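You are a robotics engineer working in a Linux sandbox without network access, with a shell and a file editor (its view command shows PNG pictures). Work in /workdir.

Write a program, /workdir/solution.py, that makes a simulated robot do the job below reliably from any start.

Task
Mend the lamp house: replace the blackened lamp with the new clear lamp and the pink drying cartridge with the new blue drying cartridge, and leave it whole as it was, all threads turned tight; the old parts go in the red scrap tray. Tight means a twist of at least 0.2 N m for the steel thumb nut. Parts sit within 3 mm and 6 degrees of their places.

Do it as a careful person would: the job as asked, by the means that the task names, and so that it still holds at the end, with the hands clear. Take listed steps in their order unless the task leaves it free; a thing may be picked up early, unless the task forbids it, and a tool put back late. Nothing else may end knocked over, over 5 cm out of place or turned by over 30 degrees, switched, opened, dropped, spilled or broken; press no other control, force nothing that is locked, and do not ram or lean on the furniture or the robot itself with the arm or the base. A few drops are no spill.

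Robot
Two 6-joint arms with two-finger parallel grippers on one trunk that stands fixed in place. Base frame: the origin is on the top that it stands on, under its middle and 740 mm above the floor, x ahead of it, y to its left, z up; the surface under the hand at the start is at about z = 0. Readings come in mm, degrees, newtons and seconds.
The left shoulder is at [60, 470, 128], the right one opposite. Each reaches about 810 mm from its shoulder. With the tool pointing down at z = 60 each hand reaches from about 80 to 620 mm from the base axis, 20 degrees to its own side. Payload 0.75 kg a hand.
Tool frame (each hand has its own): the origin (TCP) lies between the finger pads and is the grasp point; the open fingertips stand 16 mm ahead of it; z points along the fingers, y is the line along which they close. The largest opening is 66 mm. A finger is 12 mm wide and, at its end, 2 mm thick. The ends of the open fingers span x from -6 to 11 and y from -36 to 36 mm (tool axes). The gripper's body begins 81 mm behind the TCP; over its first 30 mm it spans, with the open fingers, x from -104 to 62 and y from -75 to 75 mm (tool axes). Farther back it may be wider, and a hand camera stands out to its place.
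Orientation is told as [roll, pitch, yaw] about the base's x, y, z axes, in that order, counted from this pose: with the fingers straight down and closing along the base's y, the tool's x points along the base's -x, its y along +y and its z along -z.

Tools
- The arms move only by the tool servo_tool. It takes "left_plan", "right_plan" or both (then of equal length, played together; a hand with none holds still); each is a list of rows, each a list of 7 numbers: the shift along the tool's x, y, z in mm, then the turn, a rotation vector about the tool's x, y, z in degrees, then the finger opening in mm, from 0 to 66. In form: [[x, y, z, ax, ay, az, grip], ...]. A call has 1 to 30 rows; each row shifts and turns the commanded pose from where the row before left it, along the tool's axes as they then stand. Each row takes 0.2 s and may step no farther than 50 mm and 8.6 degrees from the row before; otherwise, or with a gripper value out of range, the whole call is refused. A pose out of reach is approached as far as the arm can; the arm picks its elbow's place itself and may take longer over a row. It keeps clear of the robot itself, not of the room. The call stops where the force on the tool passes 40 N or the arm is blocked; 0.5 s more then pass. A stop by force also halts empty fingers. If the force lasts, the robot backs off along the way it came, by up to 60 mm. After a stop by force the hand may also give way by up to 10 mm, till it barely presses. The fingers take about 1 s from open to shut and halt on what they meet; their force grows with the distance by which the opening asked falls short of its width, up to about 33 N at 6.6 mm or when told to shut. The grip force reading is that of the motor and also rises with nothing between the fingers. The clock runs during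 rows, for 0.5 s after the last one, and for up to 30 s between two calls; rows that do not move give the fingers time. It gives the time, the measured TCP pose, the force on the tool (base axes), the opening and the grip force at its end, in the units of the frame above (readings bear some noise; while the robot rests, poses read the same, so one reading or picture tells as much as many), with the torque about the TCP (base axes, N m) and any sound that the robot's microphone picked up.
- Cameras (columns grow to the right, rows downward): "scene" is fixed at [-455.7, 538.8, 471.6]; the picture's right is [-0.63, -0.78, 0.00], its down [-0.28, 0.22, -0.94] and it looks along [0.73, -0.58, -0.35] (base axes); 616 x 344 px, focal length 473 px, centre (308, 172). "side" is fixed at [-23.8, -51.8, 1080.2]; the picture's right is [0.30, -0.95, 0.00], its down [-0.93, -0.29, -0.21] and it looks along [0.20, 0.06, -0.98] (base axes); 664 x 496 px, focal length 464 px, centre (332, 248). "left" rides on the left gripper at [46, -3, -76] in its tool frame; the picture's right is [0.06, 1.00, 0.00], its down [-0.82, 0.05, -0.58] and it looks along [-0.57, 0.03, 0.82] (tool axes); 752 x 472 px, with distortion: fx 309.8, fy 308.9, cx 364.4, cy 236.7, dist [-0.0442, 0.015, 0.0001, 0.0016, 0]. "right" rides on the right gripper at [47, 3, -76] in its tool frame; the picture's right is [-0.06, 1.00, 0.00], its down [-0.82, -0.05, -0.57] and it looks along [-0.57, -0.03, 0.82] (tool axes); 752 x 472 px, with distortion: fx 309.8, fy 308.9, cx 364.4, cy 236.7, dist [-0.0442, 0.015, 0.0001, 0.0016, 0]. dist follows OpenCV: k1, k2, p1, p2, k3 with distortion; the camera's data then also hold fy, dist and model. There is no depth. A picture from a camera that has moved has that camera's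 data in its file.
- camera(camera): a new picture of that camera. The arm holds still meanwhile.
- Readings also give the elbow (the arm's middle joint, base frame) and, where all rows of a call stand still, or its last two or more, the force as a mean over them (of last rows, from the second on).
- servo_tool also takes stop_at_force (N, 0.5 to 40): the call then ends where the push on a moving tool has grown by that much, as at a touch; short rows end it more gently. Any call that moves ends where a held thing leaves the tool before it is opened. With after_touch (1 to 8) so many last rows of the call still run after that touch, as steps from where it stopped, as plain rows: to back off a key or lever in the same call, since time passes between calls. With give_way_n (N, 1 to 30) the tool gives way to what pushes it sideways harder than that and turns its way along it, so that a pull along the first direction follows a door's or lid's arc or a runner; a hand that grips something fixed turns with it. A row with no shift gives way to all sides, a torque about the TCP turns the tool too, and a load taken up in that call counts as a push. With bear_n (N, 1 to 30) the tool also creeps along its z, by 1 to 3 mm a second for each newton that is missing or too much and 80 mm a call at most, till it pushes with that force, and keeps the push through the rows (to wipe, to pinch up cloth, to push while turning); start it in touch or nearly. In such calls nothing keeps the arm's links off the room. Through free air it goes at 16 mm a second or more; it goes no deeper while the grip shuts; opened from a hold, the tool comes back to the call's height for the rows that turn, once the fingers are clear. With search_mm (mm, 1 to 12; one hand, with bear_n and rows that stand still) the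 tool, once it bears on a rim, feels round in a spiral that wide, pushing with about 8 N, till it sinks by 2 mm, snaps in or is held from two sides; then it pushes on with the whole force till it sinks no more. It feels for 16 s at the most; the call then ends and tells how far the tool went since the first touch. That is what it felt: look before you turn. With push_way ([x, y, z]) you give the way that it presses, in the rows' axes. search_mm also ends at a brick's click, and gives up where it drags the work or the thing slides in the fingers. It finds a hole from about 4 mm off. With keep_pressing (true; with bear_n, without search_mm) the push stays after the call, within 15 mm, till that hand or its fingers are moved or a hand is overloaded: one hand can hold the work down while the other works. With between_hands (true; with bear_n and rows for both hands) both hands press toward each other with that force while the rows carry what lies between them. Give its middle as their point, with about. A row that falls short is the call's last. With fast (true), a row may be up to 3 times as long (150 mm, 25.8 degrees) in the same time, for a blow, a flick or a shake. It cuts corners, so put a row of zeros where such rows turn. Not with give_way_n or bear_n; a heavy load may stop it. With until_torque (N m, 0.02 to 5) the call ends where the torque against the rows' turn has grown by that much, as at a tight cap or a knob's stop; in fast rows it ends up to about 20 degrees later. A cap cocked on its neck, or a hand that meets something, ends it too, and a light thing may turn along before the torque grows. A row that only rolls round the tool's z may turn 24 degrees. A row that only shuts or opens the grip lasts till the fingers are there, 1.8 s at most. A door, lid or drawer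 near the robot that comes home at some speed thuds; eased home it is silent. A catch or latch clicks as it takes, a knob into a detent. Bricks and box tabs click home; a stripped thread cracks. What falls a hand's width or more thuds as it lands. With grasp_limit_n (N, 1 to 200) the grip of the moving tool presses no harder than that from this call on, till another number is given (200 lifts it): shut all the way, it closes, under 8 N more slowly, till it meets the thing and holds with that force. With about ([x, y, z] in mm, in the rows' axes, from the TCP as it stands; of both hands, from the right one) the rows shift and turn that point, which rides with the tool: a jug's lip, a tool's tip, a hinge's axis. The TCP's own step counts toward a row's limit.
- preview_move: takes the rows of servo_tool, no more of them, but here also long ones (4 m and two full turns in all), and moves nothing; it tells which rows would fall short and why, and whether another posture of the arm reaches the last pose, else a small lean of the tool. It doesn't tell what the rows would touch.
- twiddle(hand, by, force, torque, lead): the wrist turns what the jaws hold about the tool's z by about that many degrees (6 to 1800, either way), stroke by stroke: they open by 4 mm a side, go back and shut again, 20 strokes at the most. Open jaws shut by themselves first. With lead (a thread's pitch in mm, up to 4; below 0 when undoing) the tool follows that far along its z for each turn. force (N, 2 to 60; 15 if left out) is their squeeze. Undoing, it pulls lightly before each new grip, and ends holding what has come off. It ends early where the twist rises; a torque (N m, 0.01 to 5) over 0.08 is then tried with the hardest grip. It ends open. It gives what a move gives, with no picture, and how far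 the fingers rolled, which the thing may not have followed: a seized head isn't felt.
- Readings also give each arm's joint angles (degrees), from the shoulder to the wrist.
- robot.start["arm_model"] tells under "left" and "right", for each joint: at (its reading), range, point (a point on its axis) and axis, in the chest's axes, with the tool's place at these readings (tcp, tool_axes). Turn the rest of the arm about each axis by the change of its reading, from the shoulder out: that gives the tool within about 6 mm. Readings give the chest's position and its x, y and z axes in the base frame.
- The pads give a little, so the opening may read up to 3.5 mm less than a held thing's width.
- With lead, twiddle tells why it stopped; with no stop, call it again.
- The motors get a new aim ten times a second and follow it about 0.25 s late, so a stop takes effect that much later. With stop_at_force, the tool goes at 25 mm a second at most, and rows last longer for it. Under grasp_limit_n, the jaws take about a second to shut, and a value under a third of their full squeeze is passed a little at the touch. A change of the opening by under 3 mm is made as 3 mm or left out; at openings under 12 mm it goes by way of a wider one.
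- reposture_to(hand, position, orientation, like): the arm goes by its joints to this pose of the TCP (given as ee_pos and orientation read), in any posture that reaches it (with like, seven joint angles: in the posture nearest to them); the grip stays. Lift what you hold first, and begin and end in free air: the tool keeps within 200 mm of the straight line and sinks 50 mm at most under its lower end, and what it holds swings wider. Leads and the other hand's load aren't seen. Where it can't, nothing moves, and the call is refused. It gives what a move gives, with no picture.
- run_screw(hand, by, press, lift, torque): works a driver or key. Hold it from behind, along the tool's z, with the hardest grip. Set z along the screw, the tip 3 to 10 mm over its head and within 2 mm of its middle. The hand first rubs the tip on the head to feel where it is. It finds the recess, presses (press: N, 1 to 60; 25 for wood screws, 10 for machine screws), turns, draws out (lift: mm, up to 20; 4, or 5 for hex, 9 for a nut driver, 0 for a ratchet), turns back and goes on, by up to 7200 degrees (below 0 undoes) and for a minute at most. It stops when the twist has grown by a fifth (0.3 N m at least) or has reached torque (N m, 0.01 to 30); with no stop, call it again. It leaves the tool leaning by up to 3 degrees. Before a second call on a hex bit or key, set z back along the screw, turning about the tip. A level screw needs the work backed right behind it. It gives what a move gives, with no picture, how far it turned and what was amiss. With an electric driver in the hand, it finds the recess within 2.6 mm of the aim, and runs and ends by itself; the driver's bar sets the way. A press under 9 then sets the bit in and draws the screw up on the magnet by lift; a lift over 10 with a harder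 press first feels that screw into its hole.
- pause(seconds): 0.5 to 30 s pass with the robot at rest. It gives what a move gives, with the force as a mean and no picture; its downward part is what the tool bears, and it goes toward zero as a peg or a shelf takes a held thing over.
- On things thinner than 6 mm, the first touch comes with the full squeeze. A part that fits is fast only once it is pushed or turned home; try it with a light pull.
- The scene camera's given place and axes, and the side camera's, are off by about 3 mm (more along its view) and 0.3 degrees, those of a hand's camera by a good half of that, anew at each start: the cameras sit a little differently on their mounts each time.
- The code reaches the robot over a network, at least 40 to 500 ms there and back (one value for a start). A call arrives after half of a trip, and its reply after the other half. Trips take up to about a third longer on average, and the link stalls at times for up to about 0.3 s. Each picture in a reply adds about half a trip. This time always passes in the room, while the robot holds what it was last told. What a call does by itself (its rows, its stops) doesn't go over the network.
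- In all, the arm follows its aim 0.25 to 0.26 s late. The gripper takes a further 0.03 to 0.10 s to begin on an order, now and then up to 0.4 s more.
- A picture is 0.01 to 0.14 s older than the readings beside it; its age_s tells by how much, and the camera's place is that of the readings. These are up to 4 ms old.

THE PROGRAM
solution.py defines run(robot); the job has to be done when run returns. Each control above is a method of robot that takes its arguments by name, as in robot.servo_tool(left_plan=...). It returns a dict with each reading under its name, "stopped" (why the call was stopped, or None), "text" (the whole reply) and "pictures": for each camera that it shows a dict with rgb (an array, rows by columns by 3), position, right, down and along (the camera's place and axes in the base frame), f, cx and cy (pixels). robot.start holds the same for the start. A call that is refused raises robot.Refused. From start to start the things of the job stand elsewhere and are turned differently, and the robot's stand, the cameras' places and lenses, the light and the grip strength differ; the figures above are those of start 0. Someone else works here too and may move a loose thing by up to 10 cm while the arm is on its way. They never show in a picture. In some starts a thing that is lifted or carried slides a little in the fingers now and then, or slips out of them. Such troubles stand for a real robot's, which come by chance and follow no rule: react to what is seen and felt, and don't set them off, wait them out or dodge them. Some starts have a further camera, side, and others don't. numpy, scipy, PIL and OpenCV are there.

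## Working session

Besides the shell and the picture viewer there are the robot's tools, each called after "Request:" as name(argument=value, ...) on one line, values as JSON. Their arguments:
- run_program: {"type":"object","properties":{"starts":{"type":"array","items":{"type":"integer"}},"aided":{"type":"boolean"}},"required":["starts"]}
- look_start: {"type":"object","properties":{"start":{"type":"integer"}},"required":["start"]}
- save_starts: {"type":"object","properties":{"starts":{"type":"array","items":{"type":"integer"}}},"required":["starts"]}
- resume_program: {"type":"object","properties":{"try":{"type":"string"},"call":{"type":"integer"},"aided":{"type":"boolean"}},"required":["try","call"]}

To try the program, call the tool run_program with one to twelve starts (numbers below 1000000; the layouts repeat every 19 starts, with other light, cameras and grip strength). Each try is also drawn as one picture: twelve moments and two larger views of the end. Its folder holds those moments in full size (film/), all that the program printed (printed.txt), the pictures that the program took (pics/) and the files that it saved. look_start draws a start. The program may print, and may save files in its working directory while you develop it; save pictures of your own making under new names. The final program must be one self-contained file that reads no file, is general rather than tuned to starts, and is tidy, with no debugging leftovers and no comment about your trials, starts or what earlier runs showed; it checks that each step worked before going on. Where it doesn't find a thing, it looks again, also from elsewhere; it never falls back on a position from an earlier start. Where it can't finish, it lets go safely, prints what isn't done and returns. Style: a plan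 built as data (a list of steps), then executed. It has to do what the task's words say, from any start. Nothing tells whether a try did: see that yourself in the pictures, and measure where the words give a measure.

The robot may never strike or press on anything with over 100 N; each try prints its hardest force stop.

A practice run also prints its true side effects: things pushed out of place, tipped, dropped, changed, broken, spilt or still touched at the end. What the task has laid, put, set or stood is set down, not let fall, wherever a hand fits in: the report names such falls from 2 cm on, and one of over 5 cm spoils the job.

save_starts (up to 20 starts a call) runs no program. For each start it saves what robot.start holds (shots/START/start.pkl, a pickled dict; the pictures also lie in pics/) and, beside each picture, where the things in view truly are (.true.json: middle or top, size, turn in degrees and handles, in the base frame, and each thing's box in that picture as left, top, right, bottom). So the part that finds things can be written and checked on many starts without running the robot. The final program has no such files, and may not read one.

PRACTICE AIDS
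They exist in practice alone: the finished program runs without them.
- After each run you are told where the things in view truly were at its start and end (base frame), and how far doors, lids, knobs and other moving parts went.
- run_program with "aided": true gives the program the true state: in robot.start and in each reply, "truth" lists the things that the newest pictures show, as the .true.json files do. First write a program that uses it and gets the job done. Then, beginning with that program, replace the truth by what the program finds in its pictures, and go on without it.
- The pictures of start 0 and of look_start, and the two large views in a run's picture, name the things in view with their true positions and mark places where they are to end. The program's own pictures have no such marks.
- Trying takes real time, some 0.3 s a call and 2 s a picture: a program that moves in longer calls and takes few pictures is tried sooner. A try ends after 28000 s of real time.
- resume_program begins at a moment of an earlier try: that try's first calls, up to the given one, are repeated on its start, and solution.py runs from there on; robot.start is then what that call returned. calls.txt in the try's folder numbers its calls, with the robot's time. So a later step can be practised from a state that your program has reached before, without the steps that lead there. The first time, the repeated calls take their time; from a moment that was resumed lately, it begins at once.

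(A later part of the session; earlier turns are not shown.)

```bash
cd /workdir; python3 -c "
import pickle,json,glob
import numpy as np
for s in range(19):
    d=pickle.load(open(f'shots/{s}/start.pkl','rb'))
    print('==',s,list(d['pictures']),d['left_ee_pos'],d['left_orientation'],d['right_ee_pos'],d['right_orientation'],d['chest position'],d['arm_model']['left']['point'][1],d['arm_model']['right']['point'][1])
    for c in d['pictures']:
        p=d['pictures'][c]; print('   ',c,p['position'],p['along'],p['f'],p['rgb'].shape)
    seen={}
    for f in glob.glob(f'shots/{s}/pics/*.true.json'):
        for t in json.load(open(f))['things']:
            k=(t['name'],tuple(t.get('centre',t.get('top'))))
            seen.setdefault(k,(t,[]))[1].append(f.split('_')[-1][:-10])
    for k,(t,c) in sorted(seen.items()):
        print('  ',k,t['size'],t['yaw'],t.get('tilt'),c)
"
```

```text
== 0 ['scene', 'right', 'left', 'side'] [285.3, 306.6, 315.6] [0.6, 0.9, -0.2] [394.5, -470.0, 201.9] [-0.1, 1.2, -0.3] [-0.2, 0.1, 128.0] [60.0, 470.0, 0.0] [60.0, -470.0, 0.0]
    scene [-455.7  538.8  471.6] [ 0.7296 -0.5847 -0.3547] 472.6 (344, 616, 3)
    right [ 350.2 -467.3  278.6] [ 0.5546 -0.0383 -0.8313] 309.8 (472, 752, 3)
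    left [240.7 302.9 392.7] [ 0.5593  0.0408 -0.828 ] 309.8 (472, 752, 3)
    side [ -23.8  -51.8 1080.2] [ 0.2038  0.0636 -0.9769] 464.4 (496, 664, 3)
   ('blue drying cartridge', (168.0, -30.0, 10.0)) [20.0, 20.0, 48.0] 14.0 90 ['side', 'scene', 'right', 'left']
   ('clear lamp', (237.0, -293.0, 14.0)) [30.0, 30.0, 56.0] 1.0 92 ['side', 'scene', 'right', 'left']
   ('lamp hood', (145.0, 173.0, 75.0)) [130.0, 58.0, 90.0] -88.0 0 ['side', 'scene', 'right', 'left']
   ('lamp house base', (140.0, 173.0, 52.0)) [170.0, 110.0, 105.0] -88.0 0 ['side', 'scene', 'right', 'left']
   ('lamp scrap', (30.0, -240.0, 4.0)) [164.0, 104.0] -90.0 None ['side', 'scene', 'right', 'left']
   ('leaflet', (389.0, -890.0, 133.0)) [420.0, 193.0, 265.0] -90.0 0 ['side', 'scene', 'right', 'left']
   ('leaflet', (405.0, 113.0, 133.0)) [420.0, 193.0, 265.0] -78.0 0 ['side', 'scene', 'right', 'left']
   ('spares holder', (189.0, -295.0, 10.0)) [201.0, 48.0, 19.0] -63.0 0 ['side', 'scene', 'right', 'left']
   ('steel thumb nut', (144.0, 221.0, 104.0)) [26.0, 26.0, 17.0] -88.0 0 ['side', 'scene', 'right', 'left']
   ('steel thumb nut', (147.0, 125.0, 104.0)) [26.0, 26.0, 17.0] -88.0 0 ['side', 'scene', 'right', 'left']
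== 1 ['scene', 'right', 'left', 'side'] [292.7, 199.5, 276.8] [0.8, 0.7, -0.1] [286.3, -28.0, 236.8] [-1.1, 0.6, 0.4] [0.1, -0.1, 127.9] [60.0, 470.0, 0.0] [60.0, -470.0, 0.0]
    scene [ -180.3 -1106.6   594.2] [ 0.2402  0.8965 -0.3723] 472.6 (344, 616, 3)
    right [240.2 -25.  313.2] [ 0.5649 -0.0452 -0.8239] 309.8 (472, 752, 3)
    left [246.9 194.6 353.6] [ 0.5636  0.045  -0.8248] 309.8 (472, 752, 3)
    side [-142.8 -183.6  945.7] [ 0.3069  0.1662 -0.9371] 550.9 (496, 664, 3)
   ('blue drying cartridge', (63.0, -77.0, 10.0)) [20.0, 20.0, 48.0] -68.0 90 ['side', 'scene', 'right', 'left']
   ('clear lamp', (159.0, -95.0, 14.0)) [30.0, 30.0, 56.0] 153.0 92 ['side', 'scene', 'right', 'left']
   ('lamp hood', (188.0, 114.0, 75.0)) [130.0, 58.0, 90.0] -24.0 0 ['side', 'scene', 'right', 'left']
   ('lamp house base', (185.0, 109.0, 52.0)) [170.0, 110.0, 105.0] -24.0 0 ['side', 'scene', 'right', 'left']
   ('lamp scrap', (80.0, -240.0, 4.0)) [164.0, 104.0] -90.0 None ['side', 'scene', 'right', 'left']
   ('leaflet', (437.0, -71.0, 133.0)) [420.0, 193.0, 265.0] -88.0 0 ['side', 'scene', 'right', 'left']
   ('red scrap tray', (80.0, -240.0, 15.0)) [170.0, 110.0, 30.0] -90.0 0 ['side', 'scene', 'right', 'left']
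   ('spares holder', (230.0, -240.0, 10.0)) [201.0, 48.0, 19.0] -90.0 0 ['side', 'scene', 'right', 'left']
   ('steel thumb nut', (144.0, 133.0, 104.0)) [26.0, 26.0, 17.0] -24.0 0 ['side', 'scene', 'right', 'left']
   ('steel thumb nut', (231.0, 95.0, 104.0)) [26.0, 26.0, 17.0] -24.0 0 ['side', 'scene', 'right', 'left']
== 2 ['scene', 'right', 'left', 'side'] [324.1, 378.6, 313.1] [0.4, 1.0, 0.1] [394.9, -469.7, 202.4] [-0.1, 1.1, 0.4] [0.0, 0.0, 127.8] [60.0, 470.0, 0.0] [60.0, -470.0, 0.0]
    scene [-248.4  808.4  383.5] [ 0.4961 -0.836  -0.2344] 472.6 (344, 616, 3)
    right [ 348.9 -466.7  278.9] [ 0.5581 -0.0325 -0.8291] 309.8 (472, 752, 3)
    left [278.2 375.1 390.1] [ 0.5595  0.0404 -0.8278] 309.8 (472, 752, 3)
    side [ 255.7 -242.1 1107.8] [-0.1756  0.2504 -0.9521] 623.1 (496, 664, 3)
   ('blue drying cartridge', (107.0, 38.0, 10.0)) [20.0, 20.0, 48.0] -1.0 90 ['side', 'scene', 'right', 'left']
   ('clear lamp', (90.0, -118.0, 14.0)) [30.0, 30.0, 56.0] -124.0 92 ['side', 'scene', 'right', 'left']
   ('lamp hood', (131.0, 193.0, 75.0)) [130.0, 58.0, 90.0] -101.0 0 ['side', 'scene', 'right', 'left']
   ('lamp house base', (127.0, 194.0, 52.0)) [170.0, 110.0, 105.0] -101.0 0 ['side', 'scene', 'right', 'left']
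   ('lamp scrap', (30.0, -240.0, 4.0)) [164.0, 104.0] -90.0 None ['side', 'scene', 'right', 'left']
   ('leaflet', (378.0, -68.0, 133.0)) [420.0, 193.0, 265.0] -88.0 0 ['side', 'scene', 'right', 'left']
   ('leaflet', (389.0, -890.0, 133.0)) [420.0, 193.0, 265.0] -90.0 0 ['side', 'scene', 'right', 'left']
   ('spares holder', (180.0, -240.0, 10.0)) [201.0, 48.0, 19.0] -90.0 0 ['side', 'scene', 'right', 'left']
   ('steel thumb nut', (123.0, 146.0, 104.0)) [26.0, 26.0, 17.0] -101.0 0 ['side', 'scene', 'right', 'left']
   ('steel thumb nut', (140.0, 240.0, 104.0)) [26.0, 26.0, 17.0] -101.0 0 ['side', 'scene', 'right', 'left']
== 3 ['scene', 'right', 'left', 'side'] [323.5, 141.2, 238.3] [0.9, 0.7, -0.2] [330.5, -120.7, 262.8] [-0.9, 0.7, 0.3] [0.2, 0.2, 128.1] [60.0, 470.0, 0.0] [60.0, -470.0, 0.0]
    scene [-402.2  517.1  379.2] [ 0.7117 -0.6599 -0.2406] 472.6 (344, 616, 3)
    right [ 284.5 -117.2  339.3] [ 0.5629 -0.0436 -0.8254] 309.8 (472, 752, 3)
    left [277.3 137.  315. ] [ 0.5635  0.0456 -0.8249] 309.8 (472, 752, 3)
    side [-148.2 -161.2  930.4] [ 0.3403  0.1452 -0.929 ] 654.6 (496, 664, 3)
   ('blue drying cartridge', (257.0, -110.0, 10.0)) [20.0, 20.0, 48.0] 161.0 90 ['side', 'scene', 'right', 'left']
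   ('clear lamp', (175.0, -81.0, 14.0)) [30.0, 30.0, 56.0] 24.0 92 ['side', 'scene', 'right', 'left']
   ('lamp hood', (180.0, 73.0, 75.0)) [130.0, 58.0, 90.0] -64.0 0 ['side', 'scene', 'right', 'left']
   ('lamp house base', (175.0, 71.0, 52.0)) [170.0, 110.0, 105.0] -64.0 0 ['side', 'scene', 'right', 'left']
   ('lamp scrap', (30.0, -240.0, 4.0)) [164.0, 104.0] -90.0 None ['side', 'scene', 'right', 'left']
   ('leaflet', (404.0, 73.0, 133.0)) [420.0, 193.0, 265.0] -89.0 0 ['side', 'scene', 'right', 'left']
   ('red scrap tray', (30.0, -240.0, 15.0)) [170.0, 110.0, 30.0] -90.0 0 ['side', 'scene', 'right', 'left']
   ('spares holder', (180.0, -240.0, 10.0)) [201.0, 48.0, 19.0] -90.0 0 ['side', 'scene', 'right', 'left']
   ('steel thumb nut', (159.0, 117.0, 104.0)) [26.0, 26.0, 17.0] -64.0 0 ['side', 'scene', 'right', 'left']
   ('steel thumb nut', (201.0, 30.0, 104.0)) [26.0, 26.0, 17.0] -64.0 0 ['side', 'scene', 'right', 'left']
== 4 ['scene', 'right', 'left', 'side'] [304.1, 181.8, 238.9] [0.9, 0.8, -0.2] [337.4, -99.4, 237.3] [-1.0, 0.8, 0.4] [-0.2, -0.1, 127.9] [60.0, 470.0, 0.0] [60.0, -470.0, 0.0]
    scene [-212.5 -740.8  491.8] [ 0.3614  0.8305 -0.4238] 445.0 (344, 616, 3)
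    right [291.7 -95.1 313.6] [ 0.5626 -0.0463 -0.8254] 309.8 (472, 752, 3)
    left [258.  178.3 315.7] [ 0.5629  0.0443 -0.8253] 309.8 (472, 752, 3)
    side [-77.5  26.  971.9] [ 0.2203 -0.0488 -0.9742] 681.4 (496, 664, 3)
   ('blue drying cartridge', (177.0, -67.0, 10.0)) [20.0, 20.0, 48.0] 171.0 90 ['side', 'scene', 'right', 'left']
   ('clear lamp', (243.0, -100.0, 14.0)) [30.0, 30.0, 56.0] 44.0 92 ['side', 'scene', 'right', 'left']
   ('lamp hood', (173.0, 68.0, 75.0)) [130.0, 58.0, 90.0] -130.0 0 ['side', 'scene', 'right', 'left']
   ('lamp house base', (169.0, 72.0, 52.0)) [170.0, 110.0, 105.0] -130.0 0 ['side', 'scene', 'right', 'left']
   ('lamp scrap', (30.0, -240.0, 4.0)) [164.0, 104.0] -90.0 None ['side', 'scene', 'right', 'left']
   ('leaflet', (423.0, 37.0, 133.0)) [420.0, 193.0, 265.0] -97.0 0 ['side', 'scene', 'right', 'left']
   ('red scrap tray', (30.0, -240.0, 15.0)) [170.0, 110.0, 30.0] -90.0 0 ['side', 'scene', 'right', 'left']
   ('spares holder', (180.0, -240.0, 10.0)) [201.0, 48.0, 19.0] -90.0 0 ['side', 'scene', 'right', 'left']
   ('steel thumb nut', (142.0, 32.0, 104.0)) [26.0, 26.0, 17.0] -130.0 0 ['side', 'scene', 'right', 'left']
   ('steel thumb nut', (204.0, 105.0, 104.0)) [26.0, 26.0, 17.0] -130.0 0 ['side', 'scene', 'right', 'left']
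== 5 ['scene', 'right', 'left', 'side'] [303.9, 180.2, 238.8] [0.8, 0.8, -0.3] [339.7, -91.2, 237.4] [-1.1, 0.8, 0.4] [0.0, -0.0, 127.9] [60.0, 470.0, 0.0] [60.0, -470.0, 0.0]
    scene [-288.2  527.3  486.9] [ 0.539  -0.7297 -0.4206] 472.6 (344, 616, 3)
    right [295.  -86.5 313.6] [ 0.5647 -0.0457 -0.824 ] 309.8 (472, 752, 3)
    left [259.1 177.4 315.6] [ 0.5644  0.043  -0.8244] 309.8 (472, 752, 3)
    side [-268.4  155.  1218.4] [ 0.3472 -0.186  -0.9191] 681.4 (496, 664, 3)
   ('blue drying cartridge', (127.0, -155.0, 10.0)) [20.0, 20.0, 48.0] 87.0 90 ['side', 'scene', 'right', 'left']
   ('clear lamp', (276.0, -67.0, 14.0)) [30.0, 30.0, 56.0] 124.0 92 ['side', 'scene', 'right', 'left']
   ('lamp hood', (170.0, 98.0, 75.0)) [130.0, 58.0, 90.0] -129.0 0 ['side', 'scene', 'right', 'left']
   ('lamp house base', (167.0, 101.0, 52.0)) [170.0, 110.0, 105.0] -129.0 0 ['side', 'scene', 'right', 'left']
   ('lamp scrap', (30.0, -240.0, 4.0)) [164.0, 104.0] -90.0 None ['side', 'scene', 'right', 'left']
   ('leaflet', (431.0, -30.0, 133.0)) [420.0, 193.0, 265.0] -87.0 0 ['side', 'scene', 'right', 'left']
   ('red scrap tray', (30.0, -240.0, 15.0)) [170.0, 110.0, 30.0] -90.0 0 ['side', 'scene', 'right', 'left']
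   ('spares holder', (180.0, -240.0, 10.0)) [201.0, 48.0, 19.0] -90.0 0 ['side', 'scene', 'right', 'left']
   ('steel thumb nut', (141.0, 60.0, 104.0)) [26.0, 26.0, 17.0] -129.0 0 ['side', 'scene', 'right', 'left']
   ('steel thumb nut', (201.0, 135.0, 104.0)) [26.0, 26.0, 17.0] -129.0 0 ['side', 'scene', 'right', 'left']
== 6 ['scene', 'right', 'left', 'side'] [346.4, 229.8, 239.2] [0.7, 0.8, -0.5] [343.5, -76.1, 237.1] [-1.0, 0.8, 0.6] [0.1, 0.2, 128.1] [60.0, 470.0, 0.0] [60.0, -470.0, 0.0]
    scene [ 898.8 -847.   516.4] [-0.6507  0.6947 -0.3065] 472.6 (344, 616, 3)
    right [298.5 -72.8 313.6] [ 0.5622 -0.0435 -0.8258] 309.8 (472, 752, 3)
    left [301.2 226.2 315.9] [ 0.5622  0.0392 -0.826 ] 309.8 (472, 752, 3)
    side [ 346.4   64.4 1015.3] [-0.2585 -0.0453 -0.9649] 621.2 (496, 664, 3)
   ('blue drying cartridge', (74.0, -135.0, 10.0)) [20.0, 20.0, 48.0] -136.0 90 ['side', 'scene', 'right', 'left']
   ('clear lamp', (-105.0, 161.0, 14.0)) [30.0, 30.0, 56.0] 116.0 92 ['side', 'scene', 'right', 'left']
   ('lamp hood', (134.0, 8.0, 75.0)) [130.0, 58.0, 90.0] 74.0 0 ['side', 'scene', 'right', 'left']
   ('lamp house base', (139.0, 7.0, 52.0)) [170.0, 110.0, 105.0] 74.0 0 ['side', 'scene', 'right', 'left']
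   ('lamp scrap', (170.0, 240.0, 4.0)) [164.0, 104.0] 90.0 None ['side', 'scene', 'right', 'left']
   ('red scrap tray', (170.0, 240.0, 15.0)) [170.0, 110.0, 30.0] 90.0 0 ['side', 'scene', 'right', 'left']
   ('spares holder', (20.0, 240.0, 10.0)) [201.0, 48.0, 19.0] 90.0 0 ['side', 'scene', 'right', 'left']
   ('steel thumb nut', (121.0, -38.0, 104.0)) [26.0, 26.0, 17.0] 74.0 0 ['side', 'scene', 'right', 'left']
   ('steel thumb nut', (148.0, 54.0, 104.0)) [26.0, 26.0, 17.0] 74.0 0 ['side', 'scene', 'right', 'left']
== 7 ['scene', 'right', 'left', 'side'] [395.7, 469.0, 275.6] [0.1, 1.2, 0.1] [292.9, -389.9, 282.0] [-0.4, 0.9, 0.1] [0.1, -0.1, 128.0] [60.0, 470.0, 0.0] [60.0, -470.0, 0.0]
    scene [ 266.6 -901.   417.2] [-0.2433  0.9356 -0.2558] 472.6 (344, 616, 3)
    right [ 247.  -386.7  358.7] [ 0.5619 -0.039  -0.8263] 309.8 (472, 752, 3)
    left [350.5 465.6 352.7] [ 0.5564  0.0369 -0.8301] 309.8 (472, 752, 3)
    side [ 314.2 -220.9 1109.7] [-0.2767  0.2093 -0.9379] 681.4 (496, 664, 3)
   ('blue drying cartridge', (117.0, 8.0, 10.0)) [20.0, 20.0, 48.0] -109.0 90 ['side', 'scene', 'right', 'left']
   ('clear lamp', (-109.0, 11.0, 14.0)) [30.0, 30.0, 56.0] -116.0 92 ['side', 'scene', 'right', 'left']
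   ('lamp hood', (24.0, -170.0, 75.0)) [130.0, 58.0, 90.0] 73.0 0 ['side', 'scene', 'right', 'left']
   ('lamp house base', (28.0, -171.0, 52.0)) [170.0, 110.0, 105.0] 73.0 0 ['side', 'scene', 'right', 'left']
   ('lamp scrap', (70.0, 240.0, 4.0)) [164.0, 104.0] 90.0 None ['side', 'scene', 'right', 'left']
   ('steel thumb nut', (10.0, -216.0, 104.0)) [26.0, 26.0, 17.0] 73.0 0 ['side', 'scene', 'right', 'left']
   ('steel thumb nut', (38.0, -124.0, 104.0)) [26.0, 26.0, 17.0] 73.0 0 ['side', 'scene', 'right', 'left']
== 8 ['scene', 'right', 'left', 'side'] [280.5, 404.2, 288.7] [0.3, 0.9, 0.1] [394.7, -470.1, 202.4] [0.0, 1.1, 0.0] [0.0, 0.0, 127.8] [60.0, 470.0, 0.0] [60.0, -470.0, 0.0]
    scene [-492.2 -784.2  436.5] [ 0.6532  0.6954 -0.2997] 472.6 (344, 616, 3)
    right [ 349.2 -467.7  278.9] [ 0.5587 -0.0352 -0.8286] 309.8 (472, 752, 3)
    left [234.5 400.1 365.7] [ 0.5617  0.0391 -0.8264] 309.8 (472, 752, 3)
    side [-169.9  -29.7 1133.9] [ 0.2485  0.0361 -0.968 ] 526.1 (496, 664, 3)
   ('blue drying cartridge', (129.0, 3.0, 10.0)) [20.0, 20.0, 48.0] -142.0 90 ['side', 'scene', 'right', 'left']
   ('clear lamp', (290.0, 19.0, 14.0)) [30.0, 30.0, 56.0] 14.0 92 ['side', 'scene', 'right', 'left']
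   ('lamp hood', (48.0, 167.0, 75.0)) [130.0, 58.0, 90.0] -49.0 0 ['side', 'scene', 'right', 'left']
   ('lamp house base', (45.0, 164.0, 52.0)) [170.0, 110.0, 105.0] -49.0 0 ['side', 'scene', 'right', 'left']
   ('lamp scrap', (30.0, -240.0, 4.0)) [164.0, 104.0] -90.0 None ['side', 'scene', 'right', 'left']
   ('leaflet', (389.0, -890.0, 133.0)) [420.0, 193.0, 265.0] -90.0 0 ['side', 'scene', 'right', 'left']
   ('leaflet', (434.0, 50.0, 133.0)) [420.0, 193.0, 265.0] -90.0 0 ['side', 'scene', 'right', 'left']
   ('spares holder', (180.0, -240.0, 10.0)) [201.0, 48.0, 19.0] -90.0 0 ['side', 'scene', 'right', 'left']
   ('steel thumb nut', (17.0, 203.0, 104.0)) [26.0, 26.0, 17.0] -49.0 0 ['side', 'scene', 'right', 'left']
   ('steel thumb nut', (80.0, 131.0, 104.0)) [26.0, 26.0, 17.0] -49.0 0 ['side', 'scene', 'right', 'left']
== 9 ['scene', 'right', 'left', 'side'] [305.6, 178.8, 262.8] [0.9, 0.8, -0.2] [339.0, -93.3, 237.3] [-1.0, 0.8, 0.4] [-0.1, 0.0, 127.9] [60.0, 470.0, 0.0] [60.0, -470.0, 0.0]
    scene [-370.7  485.9  376.4] [ 0.7145 -0.6544 -0.2473] 472.6 (344, 616, 3)
    right [292.7 -89.6 313.7] [ 0.5626 -0.0442 -0.8255] 309.8 (472, 752, 3)
    left [259.1 174.3 339.6] [ 0.5636  0.0455 -0.8248] 309.8 (472, 752, 3)
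    side [-99.9 -45.1 918.5] [ 0.324   0.0062 -0.946 ] 681.4 (496, 664, 3)
   ('blue drying cartridge', (270.0, -38.0, 10.0)) [20.0, 20.0, 48.0] -99.0 90 ['side', 'scene', 'right', 'left']
   ('clear lamp', (149.0, -28.0, 14.0)) [30.0, 30.0, 56.0] 108.0 92 ['side', 'scene', 'right', 'left']
   ('lamp hood', (216.0, 111.0, 75.0)) [130.0, 58.0, 90.0] -113.0 0 ['side', 'scene', 'right', 'left']
   ('lamp house base', (212.0, 113.0, 52.0)) [170.0, 110.0, 105.0] -113.0 0 ['side', 'scene', 'right', 'left']
   ('lamp scrap', (80.0, -240.0, 4.0)) [164.0, 104.0] -90.0 None ['side', 'scene', 'right', 'left']
   ('leaflet', (435.0, 13.0, 133.0)) [420.0, 193.0, 265.0] -92.0 0 ['side', 'scene', 'right', 'left']
   ('red scrap tray', (80.0, -240.0, 15.0)) [170.0, 110.0, 30.0] -90.0 0 ['side', 'scene', 'right', 'left']
   ('spares holder', (230.0, -240.0, 10.0)) [201.0, 48.0, 19.0] -90.0 0 ['side', 'scene', 'right', 'left']
   ('steel thumb nut', (198.0, 67.0, 104.0)) [26.0, 26.0, 17.0] -113.0 0 ['side', 'scene', 'right', 'left']
   ('steel thumb nut', (235.0, 155.0, 104.0)) [26.0, 26.0, 17.0] -113.0 0 ['side', 'scene', 'right', 'left']
== 10 ['scene', 'right', 'left', 'side'] [286.2, 306.9, 351.6] [0.7, 0.8, -0.1] [395.1, -469.5, 202.0] [0.0, 1.1, 0.3] [-0.1, 0.0, 128.0] [60.0, 470.0, 0.0] [60.0, -470.0, 0.0]
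    scene [-652.7 -559.4  442.1] [ 0.7997  0.5132 -0.3115] 472.6 (344, 616, 3)
    right [ 349.5 -466.1  278.8] [ 0.5587 -0.0324 -0.8288] 309.8 (472, 752, 3)
    left [240.3 303.9 428.5] [ 0.5628  0.0417 -0.8255] 309.8 (472, 752, 3)
    side [-341.5  104.3 1374.1] [ 0.3531 -0.081  -0.9321] 681.4 (496, 664, 3)
   ('blue drying cartridge', (158.0, 32.0, 10.0)) [20.0, 20.0, 48.0] -149.0 90 ['side', 'scene', 'right', 'left']
   ('clear lamp', (342.0, -182.0, 14.0)) [30.0, 30.0, 56.0] 7.0 92 ['side', 'scene', 'right', 'left']
   ('lamp hood', (64.0, 187.0, 75.0)) [130.0, 58.0, 90.0] -100.0 0 ['side', 'scene', 'right', 'left']
   ('lamp house base', (59.0, 188.0, 52.0)) [170.0, 110.0, 105.0] -100.0 0 ['side', 'scene', 'right', 'left']
   ('lamp scrap', (30.0, -240.0, 4.0)) [164.0, 104.0] -90.0 None ['side', 'scene', 'right', 'left']
   ('leaflet', (367.0, 124.0, 133.0)) [420.0, 193.0, 265.0] -106.0 0 ['side', 'scene', 'right', 'left']
   ('leaflet', (389.0, -890.0, 133.0)) [420.0, 193.0, 265.0] -90.0 0 ['side', 'scene', 'right', 'left']
   ('spares holder', (180.0, -240.0, 10.0)) [201.0, 48.0, 19.0] -90.0 0 ['side', 'scene', 'right', 'left']
   ('steel thumb nut', (55.0, 140.0, 104.0)) [26.0, 26.0, 17.0] -100.0 0 ['side', 'scene', 'right', 'left']
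   ('steel thumb nut', (72.0, 234.0, 104.0)) [26.0, 26.0, 17.0] -100.0 0 ['side', 'scene', 'right', 'left']
== 11 ['scene', 'right', 'left', 'side'] [309.5, 170.6, 238.3] [1.0, 0.9, -0.2] [336.2, -103.9, 237.3] [-1.1, 0.8, 0.5] [0.2, 0.1, 128.0] [60.0, 470.0, 0.0] [60.0, -470.0, 0.0]
    scene [ 592.6 -777.9  397.8] [-0.1793  0.9363 -0.302 ] 472.6 (344, 616, 3)
    right [290.3 -99.3 313.7] [ 0.5621 -0.0455 -0.8259] 309.8 (472, 752, 3)
    left [263.5 167.3 315.3] [ 0.5608  0.0457 -0.8266] 309.8 (472, 752, 3)
    side [ 662.5 -125.7  988.3] [-0.2481  0.0734 -0.9659] 614.5 (496, 664, 3)
   ('blue drying cartridge', (222.0, 245.0, 10.0)) [20.0, 20.0, 48.0] -103.0 90 ['side', 'scene', 'right', 'left']
   ('clear lamp', (424.0, 88.0, 14.0)) [30.0, 30.0, 56.0] 28.0 92 ['side', 'scene', 'right', 'left']
   ('lamp hood', (455.0, -71.0, 75.0)) [130.0, 58.0, 90.0] 55.0 0 ['side', 'scene', 'right', 'left']
   ('lamp house base', (459.0, -74.0, 52.0)) [170.0, 110.0, 105.0] 55.0 0 ['side', 'scene', 'right', 'left']
   ('lamp scrap', (470.0, 240.0, 4.0)) [164.0, 104.0] 90.0 None ['side', 'scene', 'right', 'left']
   ('leaflet', (186.0, -118.0, 133.0)) [420.0, 193.0, 265.0] 86.0 0 ['side', 'scene', 'right', 'left']
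   ('red scrap tray', (470.0, 240.0, 15.0)) [170.0, 110.0, 30.0] 90.0 0 ['side', 'scene', 'right', 'left']
   ('spares holder', (320.0, 240.0, 10.0)) [201.0, 48.0, 19.0] 90.0 0 ['side', 'scene', 'right', 'left']
   ('steel thumb nut', (427.0, -110.0, 104.0)) [26.0, 26.0, 17.0] 55.0 0 ['side', 'scene', 'right', 'left']
   ('steel thumb nut', (483.0, -32.0, 104.0)) [26.0, 26.0, 17.0] 55.0 0 ['side', 'scene', 'right', 'left']
== 12 ['scene', 'right', 'left', 'side'] [365.0, 251.7, 239.2] [0.7, 0.9, -0.2] [281.8, -55.0, 262.0] [-1.0, 0.6, 0.5] [0.2, 0.1, 127.8] [60.0, 470.0, 0.0] [60.0, -470.0, 0.0]
    scene [-437.7  541.5  338.4] [ 0.7425 -0.6448 -0.1813] 472.6 (344, 616, 3)
    right [235.9 -52.2 338.3] [ 0.5649 -0.0444 -0.824 ] 309.8 (472, 752, 3)
    left [319.8 247.2 316.4] [ 0.5604  0.0415 -0.8271] 309.8 (472, 752, 3)
    side [-130.4  152.9  944.7] [ 0.3149 -0.1173 -0.9419] 681.4 (496, 664, 3)
   ('blue drying cartridge', (151.0, -98.0, 10.0)) [20.0, 20.0, 48.0] 12.0 90 ['side', 'scene', 'right', 'left']
   ('clear lamp', (235.0, -35.0, 14.0)) [30.0, 30.0, 56.0] 66.0 92 ['side', 'scene', 'right', 'left']
   ('lamp hood', (171.0, 123.0, 75.0)) [130.0, 58.0, 90.0] -105.0 0 ['side', 'scene', 'right', 'left']
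   ('lamp house base', (166.0, 124.0, 52.0)) [170.0, 110.0, 105.0] -105.0 0 ['side', 'scene', 'right', 'left']
   ('lamp scrap', (80.0, -240.0, 4.0)) [164.0, 104.0] -90.0 None ['side', 'scene', 'right', 'left']
   ('leaflet', (437.0, 98.0, 133.0)) [420.0, 193.0, 265.0] -88.0 0 ['side', 'scene', 'right', 'left']
   ('red scrap tray', (80.0, -240.0, 15.0)) [170.0, 110.0, 30.0] -90.0 0 ['side', 'scene', 'right', 'left']
   ('spares holder', (230.0, -240.0, 10.0)) [201.0, 48.0, 19.0] -90.0 0 ['side', 'scene', 'right', 'left']
   ('steel thumb nut', (158.0, 76.0, 104.0)) [26.0, 26.0, 17.0] -105.0 0 ['side', 'scene', 'right', 'left']
   ('steel thumb nut', (184.0, 169.0, 104.0)) [26.0, 26.0, 17.0] -105.0 0 ['side', 'scene', 'right', 'left']
== 13 ['scene', 'right', 'left', 'side'] [346.7, 64.3, 236.9] [1.1, 0.8, -0.4] [288.0, -206.6, 292.7] [-0.9, 0.7, 0.2] [-0.1, 0.1, 128.1] [60.0, 470.0, 0.0] [60.0, -470.0, 0.0]
    scene [-371.1  512.3  346.7] [ 0.6991 -0.6872 -0.1976] 472.6 (344, 616, 3)
    right [ 242.6 -201.7  369.2] [ 0.5648 -0.0458 -0.824 ] 309.8 (472, 752, 3)
    left [301.1  61.5 313.8] [ 0.5646  0.0456 -0.8241] 309.8 (472, 752, 3)
    side [-119.4 -106.1  925.2] [ 0.3352  0.061  -0.9402] 681.4 (496, 664, 3)
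   ('blue drying cartridge', (224.0, -126.0, 10.0)) [20.0, 20.0, 48.0] 175.0 90 ['side', 'scene', 'right', 'left']
   ('clear lamp', (174.0, -196.0, 14.0)) [30.0, 30.0, 56.0] 149.0 92 ['side', 'scene', 'right', 'left']
   ('lamp hood', (165.0, 4.0, 75.0)) [130.0, 58.0, 90.0] -73.0 0 ['side', 'scene', 'right', 'left']
   ('lamp house base', (161.0, 2.0, 52.0)) [170.0, 110.0, 105.0] -73.0 0 ['side', 'scene', 'right', 'left']
   ('lamp scrap', (80.0, -240.0, 4.0)) [164.0, 104.0] -90.0 None ['side', 'scene', 'right', 'left']
   ('leaflet', (406.0, 65.0, 133.0)) [420.0, 193.0, 265.0] -80.0 0 ['side', 'scene', 'right', 'left']
   ('red scrap tray', (80.0, -240.0, 15.0)) [170.0, 110.0, 30.0] -90.0 0 ['side', 'scene', 'right', 'left']
   ('spares holder', (230.0, -240.0, 10.0)) [201.0, 48.0, 19.0] -90.0 0 ['side', 'scene', 'right', 'left']
   ('steel thumb nut', (151.0, 50.0, 104.0)) [26.0, 26.0, 17.0] -73.0 0 ['side', 'scene', 'right', 'left']
   ('steel thumb nut', (180.0, -42.0, 104.0)) [26.0, 26.0, 17.0] -73.0 0 ['side', 'scene', 'right', 'left']
== 14 ['scene', 'right', 'left', 'side'] [326.6, 394.9, 285.9] [0.2, 1.0, 0.1] [394.8, -469.0, 202.5] [0.0, 1.1, 0.5] [0.0, -0.1, 128.2] [60.0, 470.0, 0.0] [60.0, -470.0, 0.0]
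    scene [-479.1  639.8  557.3] [ 0.613  -0.6562 -0.4401] 472.6 (344, 616, 3)
    right [ 349.2 -466.6  279.3] [ 0.5583 -0.0302 -0.8291] 309.8 (472, 752, 3)
    left [280.9 391.5 362.9] [ 0.5591  0.0382 -0.8282] 309.8 (472, 752, 3)
    side [ 292.   -79.2 1136.7] [-0.2277  0.0622 -0.9717] 607.8 (496, 664, 3)
   ('blue drying cartridge', (172.0, -78.0, 10.0)) [20.0, 20.0, 48.0] 97.0 90 ['side', 'scene', 'right', 'left']
   ('clear lamp', (234.0, -24.0, 14.0)) [30.0, 30.0, 56.0] 80.0 92 ['side', 'scene', 'right', 'left']
   ('lamp hood', (82.0, 193.0, 75.0)) [130.0, 58.0, 90.0] -19.0 0 ['side', 'scene', 'right', 'left']
   ('lamp house base', (81.0, 188.0, 52.0)) [170.0, 110.0, 105.0] -19.0 0 ['side', 'scene', 'right', 'left']
   ('lamp scrap', (30.0, -240.0, 4.0)) [164.0, 104.0] -90.0 None ['side', 'scene', 'right', 'left']
   ('leaflet', (389.0, -890.0, 133.0)) [420.0, 193.0, 265.0] -90.0 0 ['side', 'scene', 'right', 'left']
   ('leaflet', (431.0, 13.0, 133.0)) [420.0, 193.0, 265.0] -84.0 0 ['side', 'scene', 'right', 'left']
   ('spares holder', (180.0, -240.0, 10.0)) [201.0, 48.0, 19.0] -90.0 0 ['side', 'scene', 'right', 'left']
   ('steel thumb nut', (37.0, 209.0, 104.0)) [26.0, 26.0, 17.0] -19.0 0 ['side', 'scene', 'right', 'left']
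   ('steel thumb nut', (128.0, 177.0, 104.0)) [26.0, 26.0, 17.0] -19.0 0 ['side', 'scene', 'right', 'left']
== 15 ['scene', 'right', 'left', 'side'] [341.2, 90.7, 237.0] [1.1, 0.8, -0.3] [324.2, -137.8, 238.5] [-0.9, 0.7, 0.4] [-0.1, 0.0, 127.9] [60.0, 470.0, 0.0] [60.0, -470.0, 0.0]
    scene [-391.7  455.7  485.5] [ 0.6685 -0.6399 -0.379 ] 472.6 (344, 616, 3)
    right [ 278.3 -135.1  314.9] [ 0.5637 -0.0428 -0.8249] 309.8 (472, 752, 3)
    left [295.4  85.8 314. ] [ 0.563   0.0468 -0.8251] 309.8 (472, 752, 3)
    side [-30.   42.5 960. ] [ 0.2158 -0.0908 -0.9722] 681.4 (496, 664, 3)
   ('blue drying cartridge', (118.0, -113.0, 10.0)) [20.0, 20.0, 48.0] -4.0 90 ['side', 'scene', 'right', 'left']
   ('clear lamp', (361.0, -214.0, 14.0)) [30.0, 30.0, 56.0] -57.0 92 ['side', 'scene', 'right', 'left']
   ('lamp hood', (157.0, 46.0, 75.0)) [130.0, 58.0, 90.0] -75.0 0 ['side', 'scene', 'right', 'left']
   ('lamp house base', (152.0, 45.0, 52.0)) [170.0, 110.0, 105.0] -75.0 0 ['side', 'scene', 'right', 'left']
   ('lamp scrap', (80.0, -240.0, 4.0)) [164.0, 104.0] -90.0 None ['side', 'scene', 'right', 'left']
   ('leaflet', (448.0, 81.0, 133.0)) [420.0, 193.0, 265.0] -74.0 0 ['side', 'scene', 'right', 'left']
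   ('red scrap tray', (80.0, -240.0, 15.0)) [170.0, 110.0, 30.0] -90.0 0 ['side', 'scene', 'right', 'left']
   ('spares holder', (230.0, -240.0, 10.0)) [201.0, 48.0, 19.0] -90.0 0 ['side', 'scene', 'right', 'left']
   ('steel thumb nut', (145.0, 93.0, 104.0)) [26.0, 26.0, 17.0] -75.0 0 ['side', 'scene', 'right', 'left']
   ('steel thumb nut', (169.0, 0.0, 104.0)) [26.0, 26.0, 17.0] -75.0 0 ['side', 'scene', 'right', 'left']
== 16 ['scene', 'right', 'left', 'side'] [312.8, 165.6, 238.5] [0.9, 0.9, -0.2] [321.5, -145.0, 274.3] [-1.0, 0.8, 0.3] [0.2, 0.2, 127.9] [60.0, 470.0, 0.0] [60.0, -470.0, 0.0]
    scene [-297.   581.5  513.1] [ 0.5567 -0.7203 -0.4137] 472.6 (344, 616, 3)
    right [ 275.4 -140.6  350.6] [ 0.5615 -0.045  -0.8262] 309.8 (472, 752, 3)
    left [266.4 162.2 315.4] [ 0.5607  0.0454 -0.8267] 309.8 (472, 752, 3)
    side [-176.9  289.5 1275.3] [ 0.2716 -0.2387 -0.9323] 681.4 (496, 664, 3)
   ('blue drying cartridge', (125.0, -90.0, 10.0)) [20.0, 20.0, 48.0] -146.0 90 ['side', 'scene', 'right', 'left']
   ('clear lamp', (238.0, -306.0, 14.0)) [30.0, 30.0, 56.0] -166.0 92 ['side', 'scene', 'right', 'left']
   ('lamp hood', (145.0, 56.0, 75.0)) [130.0, 58.0, 90.0] -83.0 0 ['side', 'scene', 'right', 'left']
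   ('lamp house base', (140.0, 56.0, 52.0)) [170.0, 110.0, 105.0] -83.0 0 ['side', 'scene', 'right', 'left']
   ('lamp scrap', (30.0, -240.0, 4.0)) [164.0, 104.0] -90.0 None ['side', 'scene', 'right', 'left']
   ('leaflet', (392.0, 37.0, 133.0)) [420.0, 193.0, 265.0] -104.0 0 ['side', 'scene', 'right', 'left']
   ('red scrap tray', (30.0, -240.0, 15.0)) [170.0, 110.0, 30.0] -90.0 0 ['side', 'scene', 'right', 'left']
   ('spares holder', (180.0, -240.0, 10.0)) [201.0, 48.0, 19.0] -90.0 0 ['side', 'scene', 'right', 'left']
   ('steel thumb nut', (139.0, 104.0, 104.0)) [26.0, 26.0, 17.0] -83.0 0 ['side', 'scene', 'right', 'left']
   ('steel thumb nut', (151.0, 9.0, 104.0)) [26.0, 26.0, 17.0] -83.0 0 ['side', 'scene', 'right', 'left']
== 17 ['scene', 'right', 'left', 'side'] [333.1, 117.0, 237.8] [1.0, 0.8, -0.3] [323.6, -139.2, 238.4] [-0.9, 0.8, 0.3] [-0.0, -0.0, 127.9] [60.0, 470.0, 0.0] [60.0, -470.0, 0.0]
    scene [-224.1 -750.1  430. ] [ 0.3802  0.8523 -0.3591] 449.2 (344, 616, 3)
    right [ 278.  -134.7  314.9] [ 0.5612 -0.045  -0.8264] 309.8 (472, 752, 3)
    left [287.4 114.2 314.6] [ 0.5621  0.0455 -0.8257] 309.8 (472, 752, 3)
    side [-68.7  -7.5 994.5] [ 0.2162  0.0033 -0.9763] 681.4 (496, 664, 3)
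   ('blue drying cartridge', (275.0, -144.0, 10.0)) [20.0, 20.0, 48.0] 106.0 90 ['side', 'scene', 'right', 'left']
   ('clear lamp', (262.0, -52.0, 14.0)) [30.0, 30.0, 56.0] 1.0 92 ['side', 'scene', 'right', 'left']
   ('lamp hood', (147.0, 54.0, 75.0)) [130.0, 58.0, 90.0] -100.0 0 ['side', 'scene', 'right', 'left']
   ('lamp house base', (142.0, 55.0, 52.0)) [170.0, 110.0, 105.0] -100.0 0 ['side', 'scene', 'right', 'left']
   ('lamp scrap', (30.0, -240.0, 4.0)) [164.0, 104.0] -90.0 None ['side', 'scene', 'right', 'left']
   ('leaflet', (413.0, 112.0, 133.0)) [420.0, 193.0, 265.0] -88.0 0 ['side', 'scene', 'right', 'left']
   ('red scrap tray', (30.0, -240.0, 15.0)) [170.0, 110.0, 30.0] -90.0 0 ['side', 'scene', 'right', 'left']
   ('spares holder', (180.0, -240.0, 10.0)) [201.0, 48.0, 19.0] -90.0 0 ['side', 'scene', 'right', 'left']
   ('steel thumb nut', (138.0, 7.0, 104.0)) [26.0, 26.0, 17.0] -100.0 0 ['side', 'scene', 'right', 'left']
   ('steel thumb nut', (155.0, 101.0, 104.0)) [26.0, 26.0, 17.0] -100.0 0 ['side', 'scene', 'right', 'left']
== 18 ['scene', 'right', 'left', 'side'] [329.7, 393.8, 338.0] [0.3, 0.9, 0.1] [394.9, -470.0, 202.3] [0.0, 1.1, 0.3] [0.2, -0.0, 128.0] [60.0, 470.0, 0.0] [60.0, -470.0, 0.0]
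    scene [336.  857.2 481.3] [-0.279  -0.877  -0.3912] 472.6 (344, 616, 3)
    right [ 350.2 -467.   278.9] [ 0.5584 -0.0305 -0.829 ] 309.8 (472, 752, 3)
    left [285.2 390.8 414.8] [ 0.561   0.0403 -0.8269] 309.8 (472, 752, 3)
    side [-181.4  -39.6 1110.6] [ 0.2876  0.0371 -0.957 ] 541.4 (496, 664, 3)
   ('blue drying cartridge', (70.0, -67.0, 10.0)) [20.0, 20.0, 48.0] 89.0 90 ['side', 'scene', 'right', 'left']
   ('clear lamp', (291.0, -225.0, 14.0)) [30.0, 30.0, 56.0] -87.0 92 ['side', 'scene', 'right', 'left']
   ('lamp hood', (139.0, 199.0, 75.0)) [130.0, 58.0, 90.0] -44.0 0 ['side', 'scene', 'right', 'left']
   ('lamp house base', (136.0, 196.0, 52.0)) [170.0, 110.0, 105.0] -44.0 0 ['side', 'scene', 'right', 'left']
   ('lamp scrap', (30.0, -240.0, 4.0)) [164.0, 104.0] -90.0 None ['side', 'scene', 'right', 'left']
   ('leaflet', (389.0, -890.0, 133.0)) [420.0, 193.0, 265.0] -90.0 0 ['side', 'scene', 'right', 'left']
   ('leaflet', (405.0, 114.0, 133.0)) [420.0, 193.0, 265.0] -84.0 0 ['side', 'scene', 'right', 'left']
   ('spares holder', (180.0, -240.0, 10.0)) [201.0, 48.0, 19.0] -90.0 0 ['side', 'scene', 'right', 'left']
   ('steel thumb nut', (105.0, 233.0, 104.0)) [26.0, 26.0, 17.0] -44.0 0 ['side', 'scene', 'right', 'left']
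   ('steel thumb nut', (174.0, 166.0, 104.0)) [26.0, 26.0, 17.0] -44.0 0 ['side', 'scene', 'right', 'left']
```

```bash
cd /workdir; mkdir -p v; cat > mont.py <<'E'
import sys
from PIL import Image, ImageDraw
def mont(files,out,cols=3,w=None,labels=None):
    ims=[Image.open(f).convert('RGB') if isinstance(f,str) else f for f in files]
    if w: ims=[i.resize((w,int(i.height*w/i.width)),Image.LANCZOS) for i in ims]
    W=max(i.width for i in ims);H=max(i.height for i in ims)
    rows=(len(ims)+cols-1)//cols
    M=Image.new('RGB',(W*cols,H*rows))
    d=ImageDraw.Draw(M)
    for k,i in enumerate(ims):
        M.paste(i,((k%cols)*W,(k//cols)*H))
        l=labels[k] if labels else (files[k][-28:] if isinstance(files[k],str) else str(k))
        d.text(((k%cols)*W+3,(k//cols)*H+3),l,fill=(255,255,0))
    M.save(out)
if __name__=='__main__':
    mont(sys.argv[4:],sys.argv[1],int(sys.argv[2]),int(sys.argv[3]) or None)
E
python3 mont.py v/a.png 3 0 shots/{1,2,3,4,5,6,7,8,9}/pics/000_scene.png
python3 mont.py v/b.png 3 0 shots/{10,11,12,13,14,15,16,17,18}/pics/000_scene.png
python3 mont.py v/c.png 3 0 shots/{1,3,6,7,11,13}/pics/000_side.png

```

```text
(no output)
```

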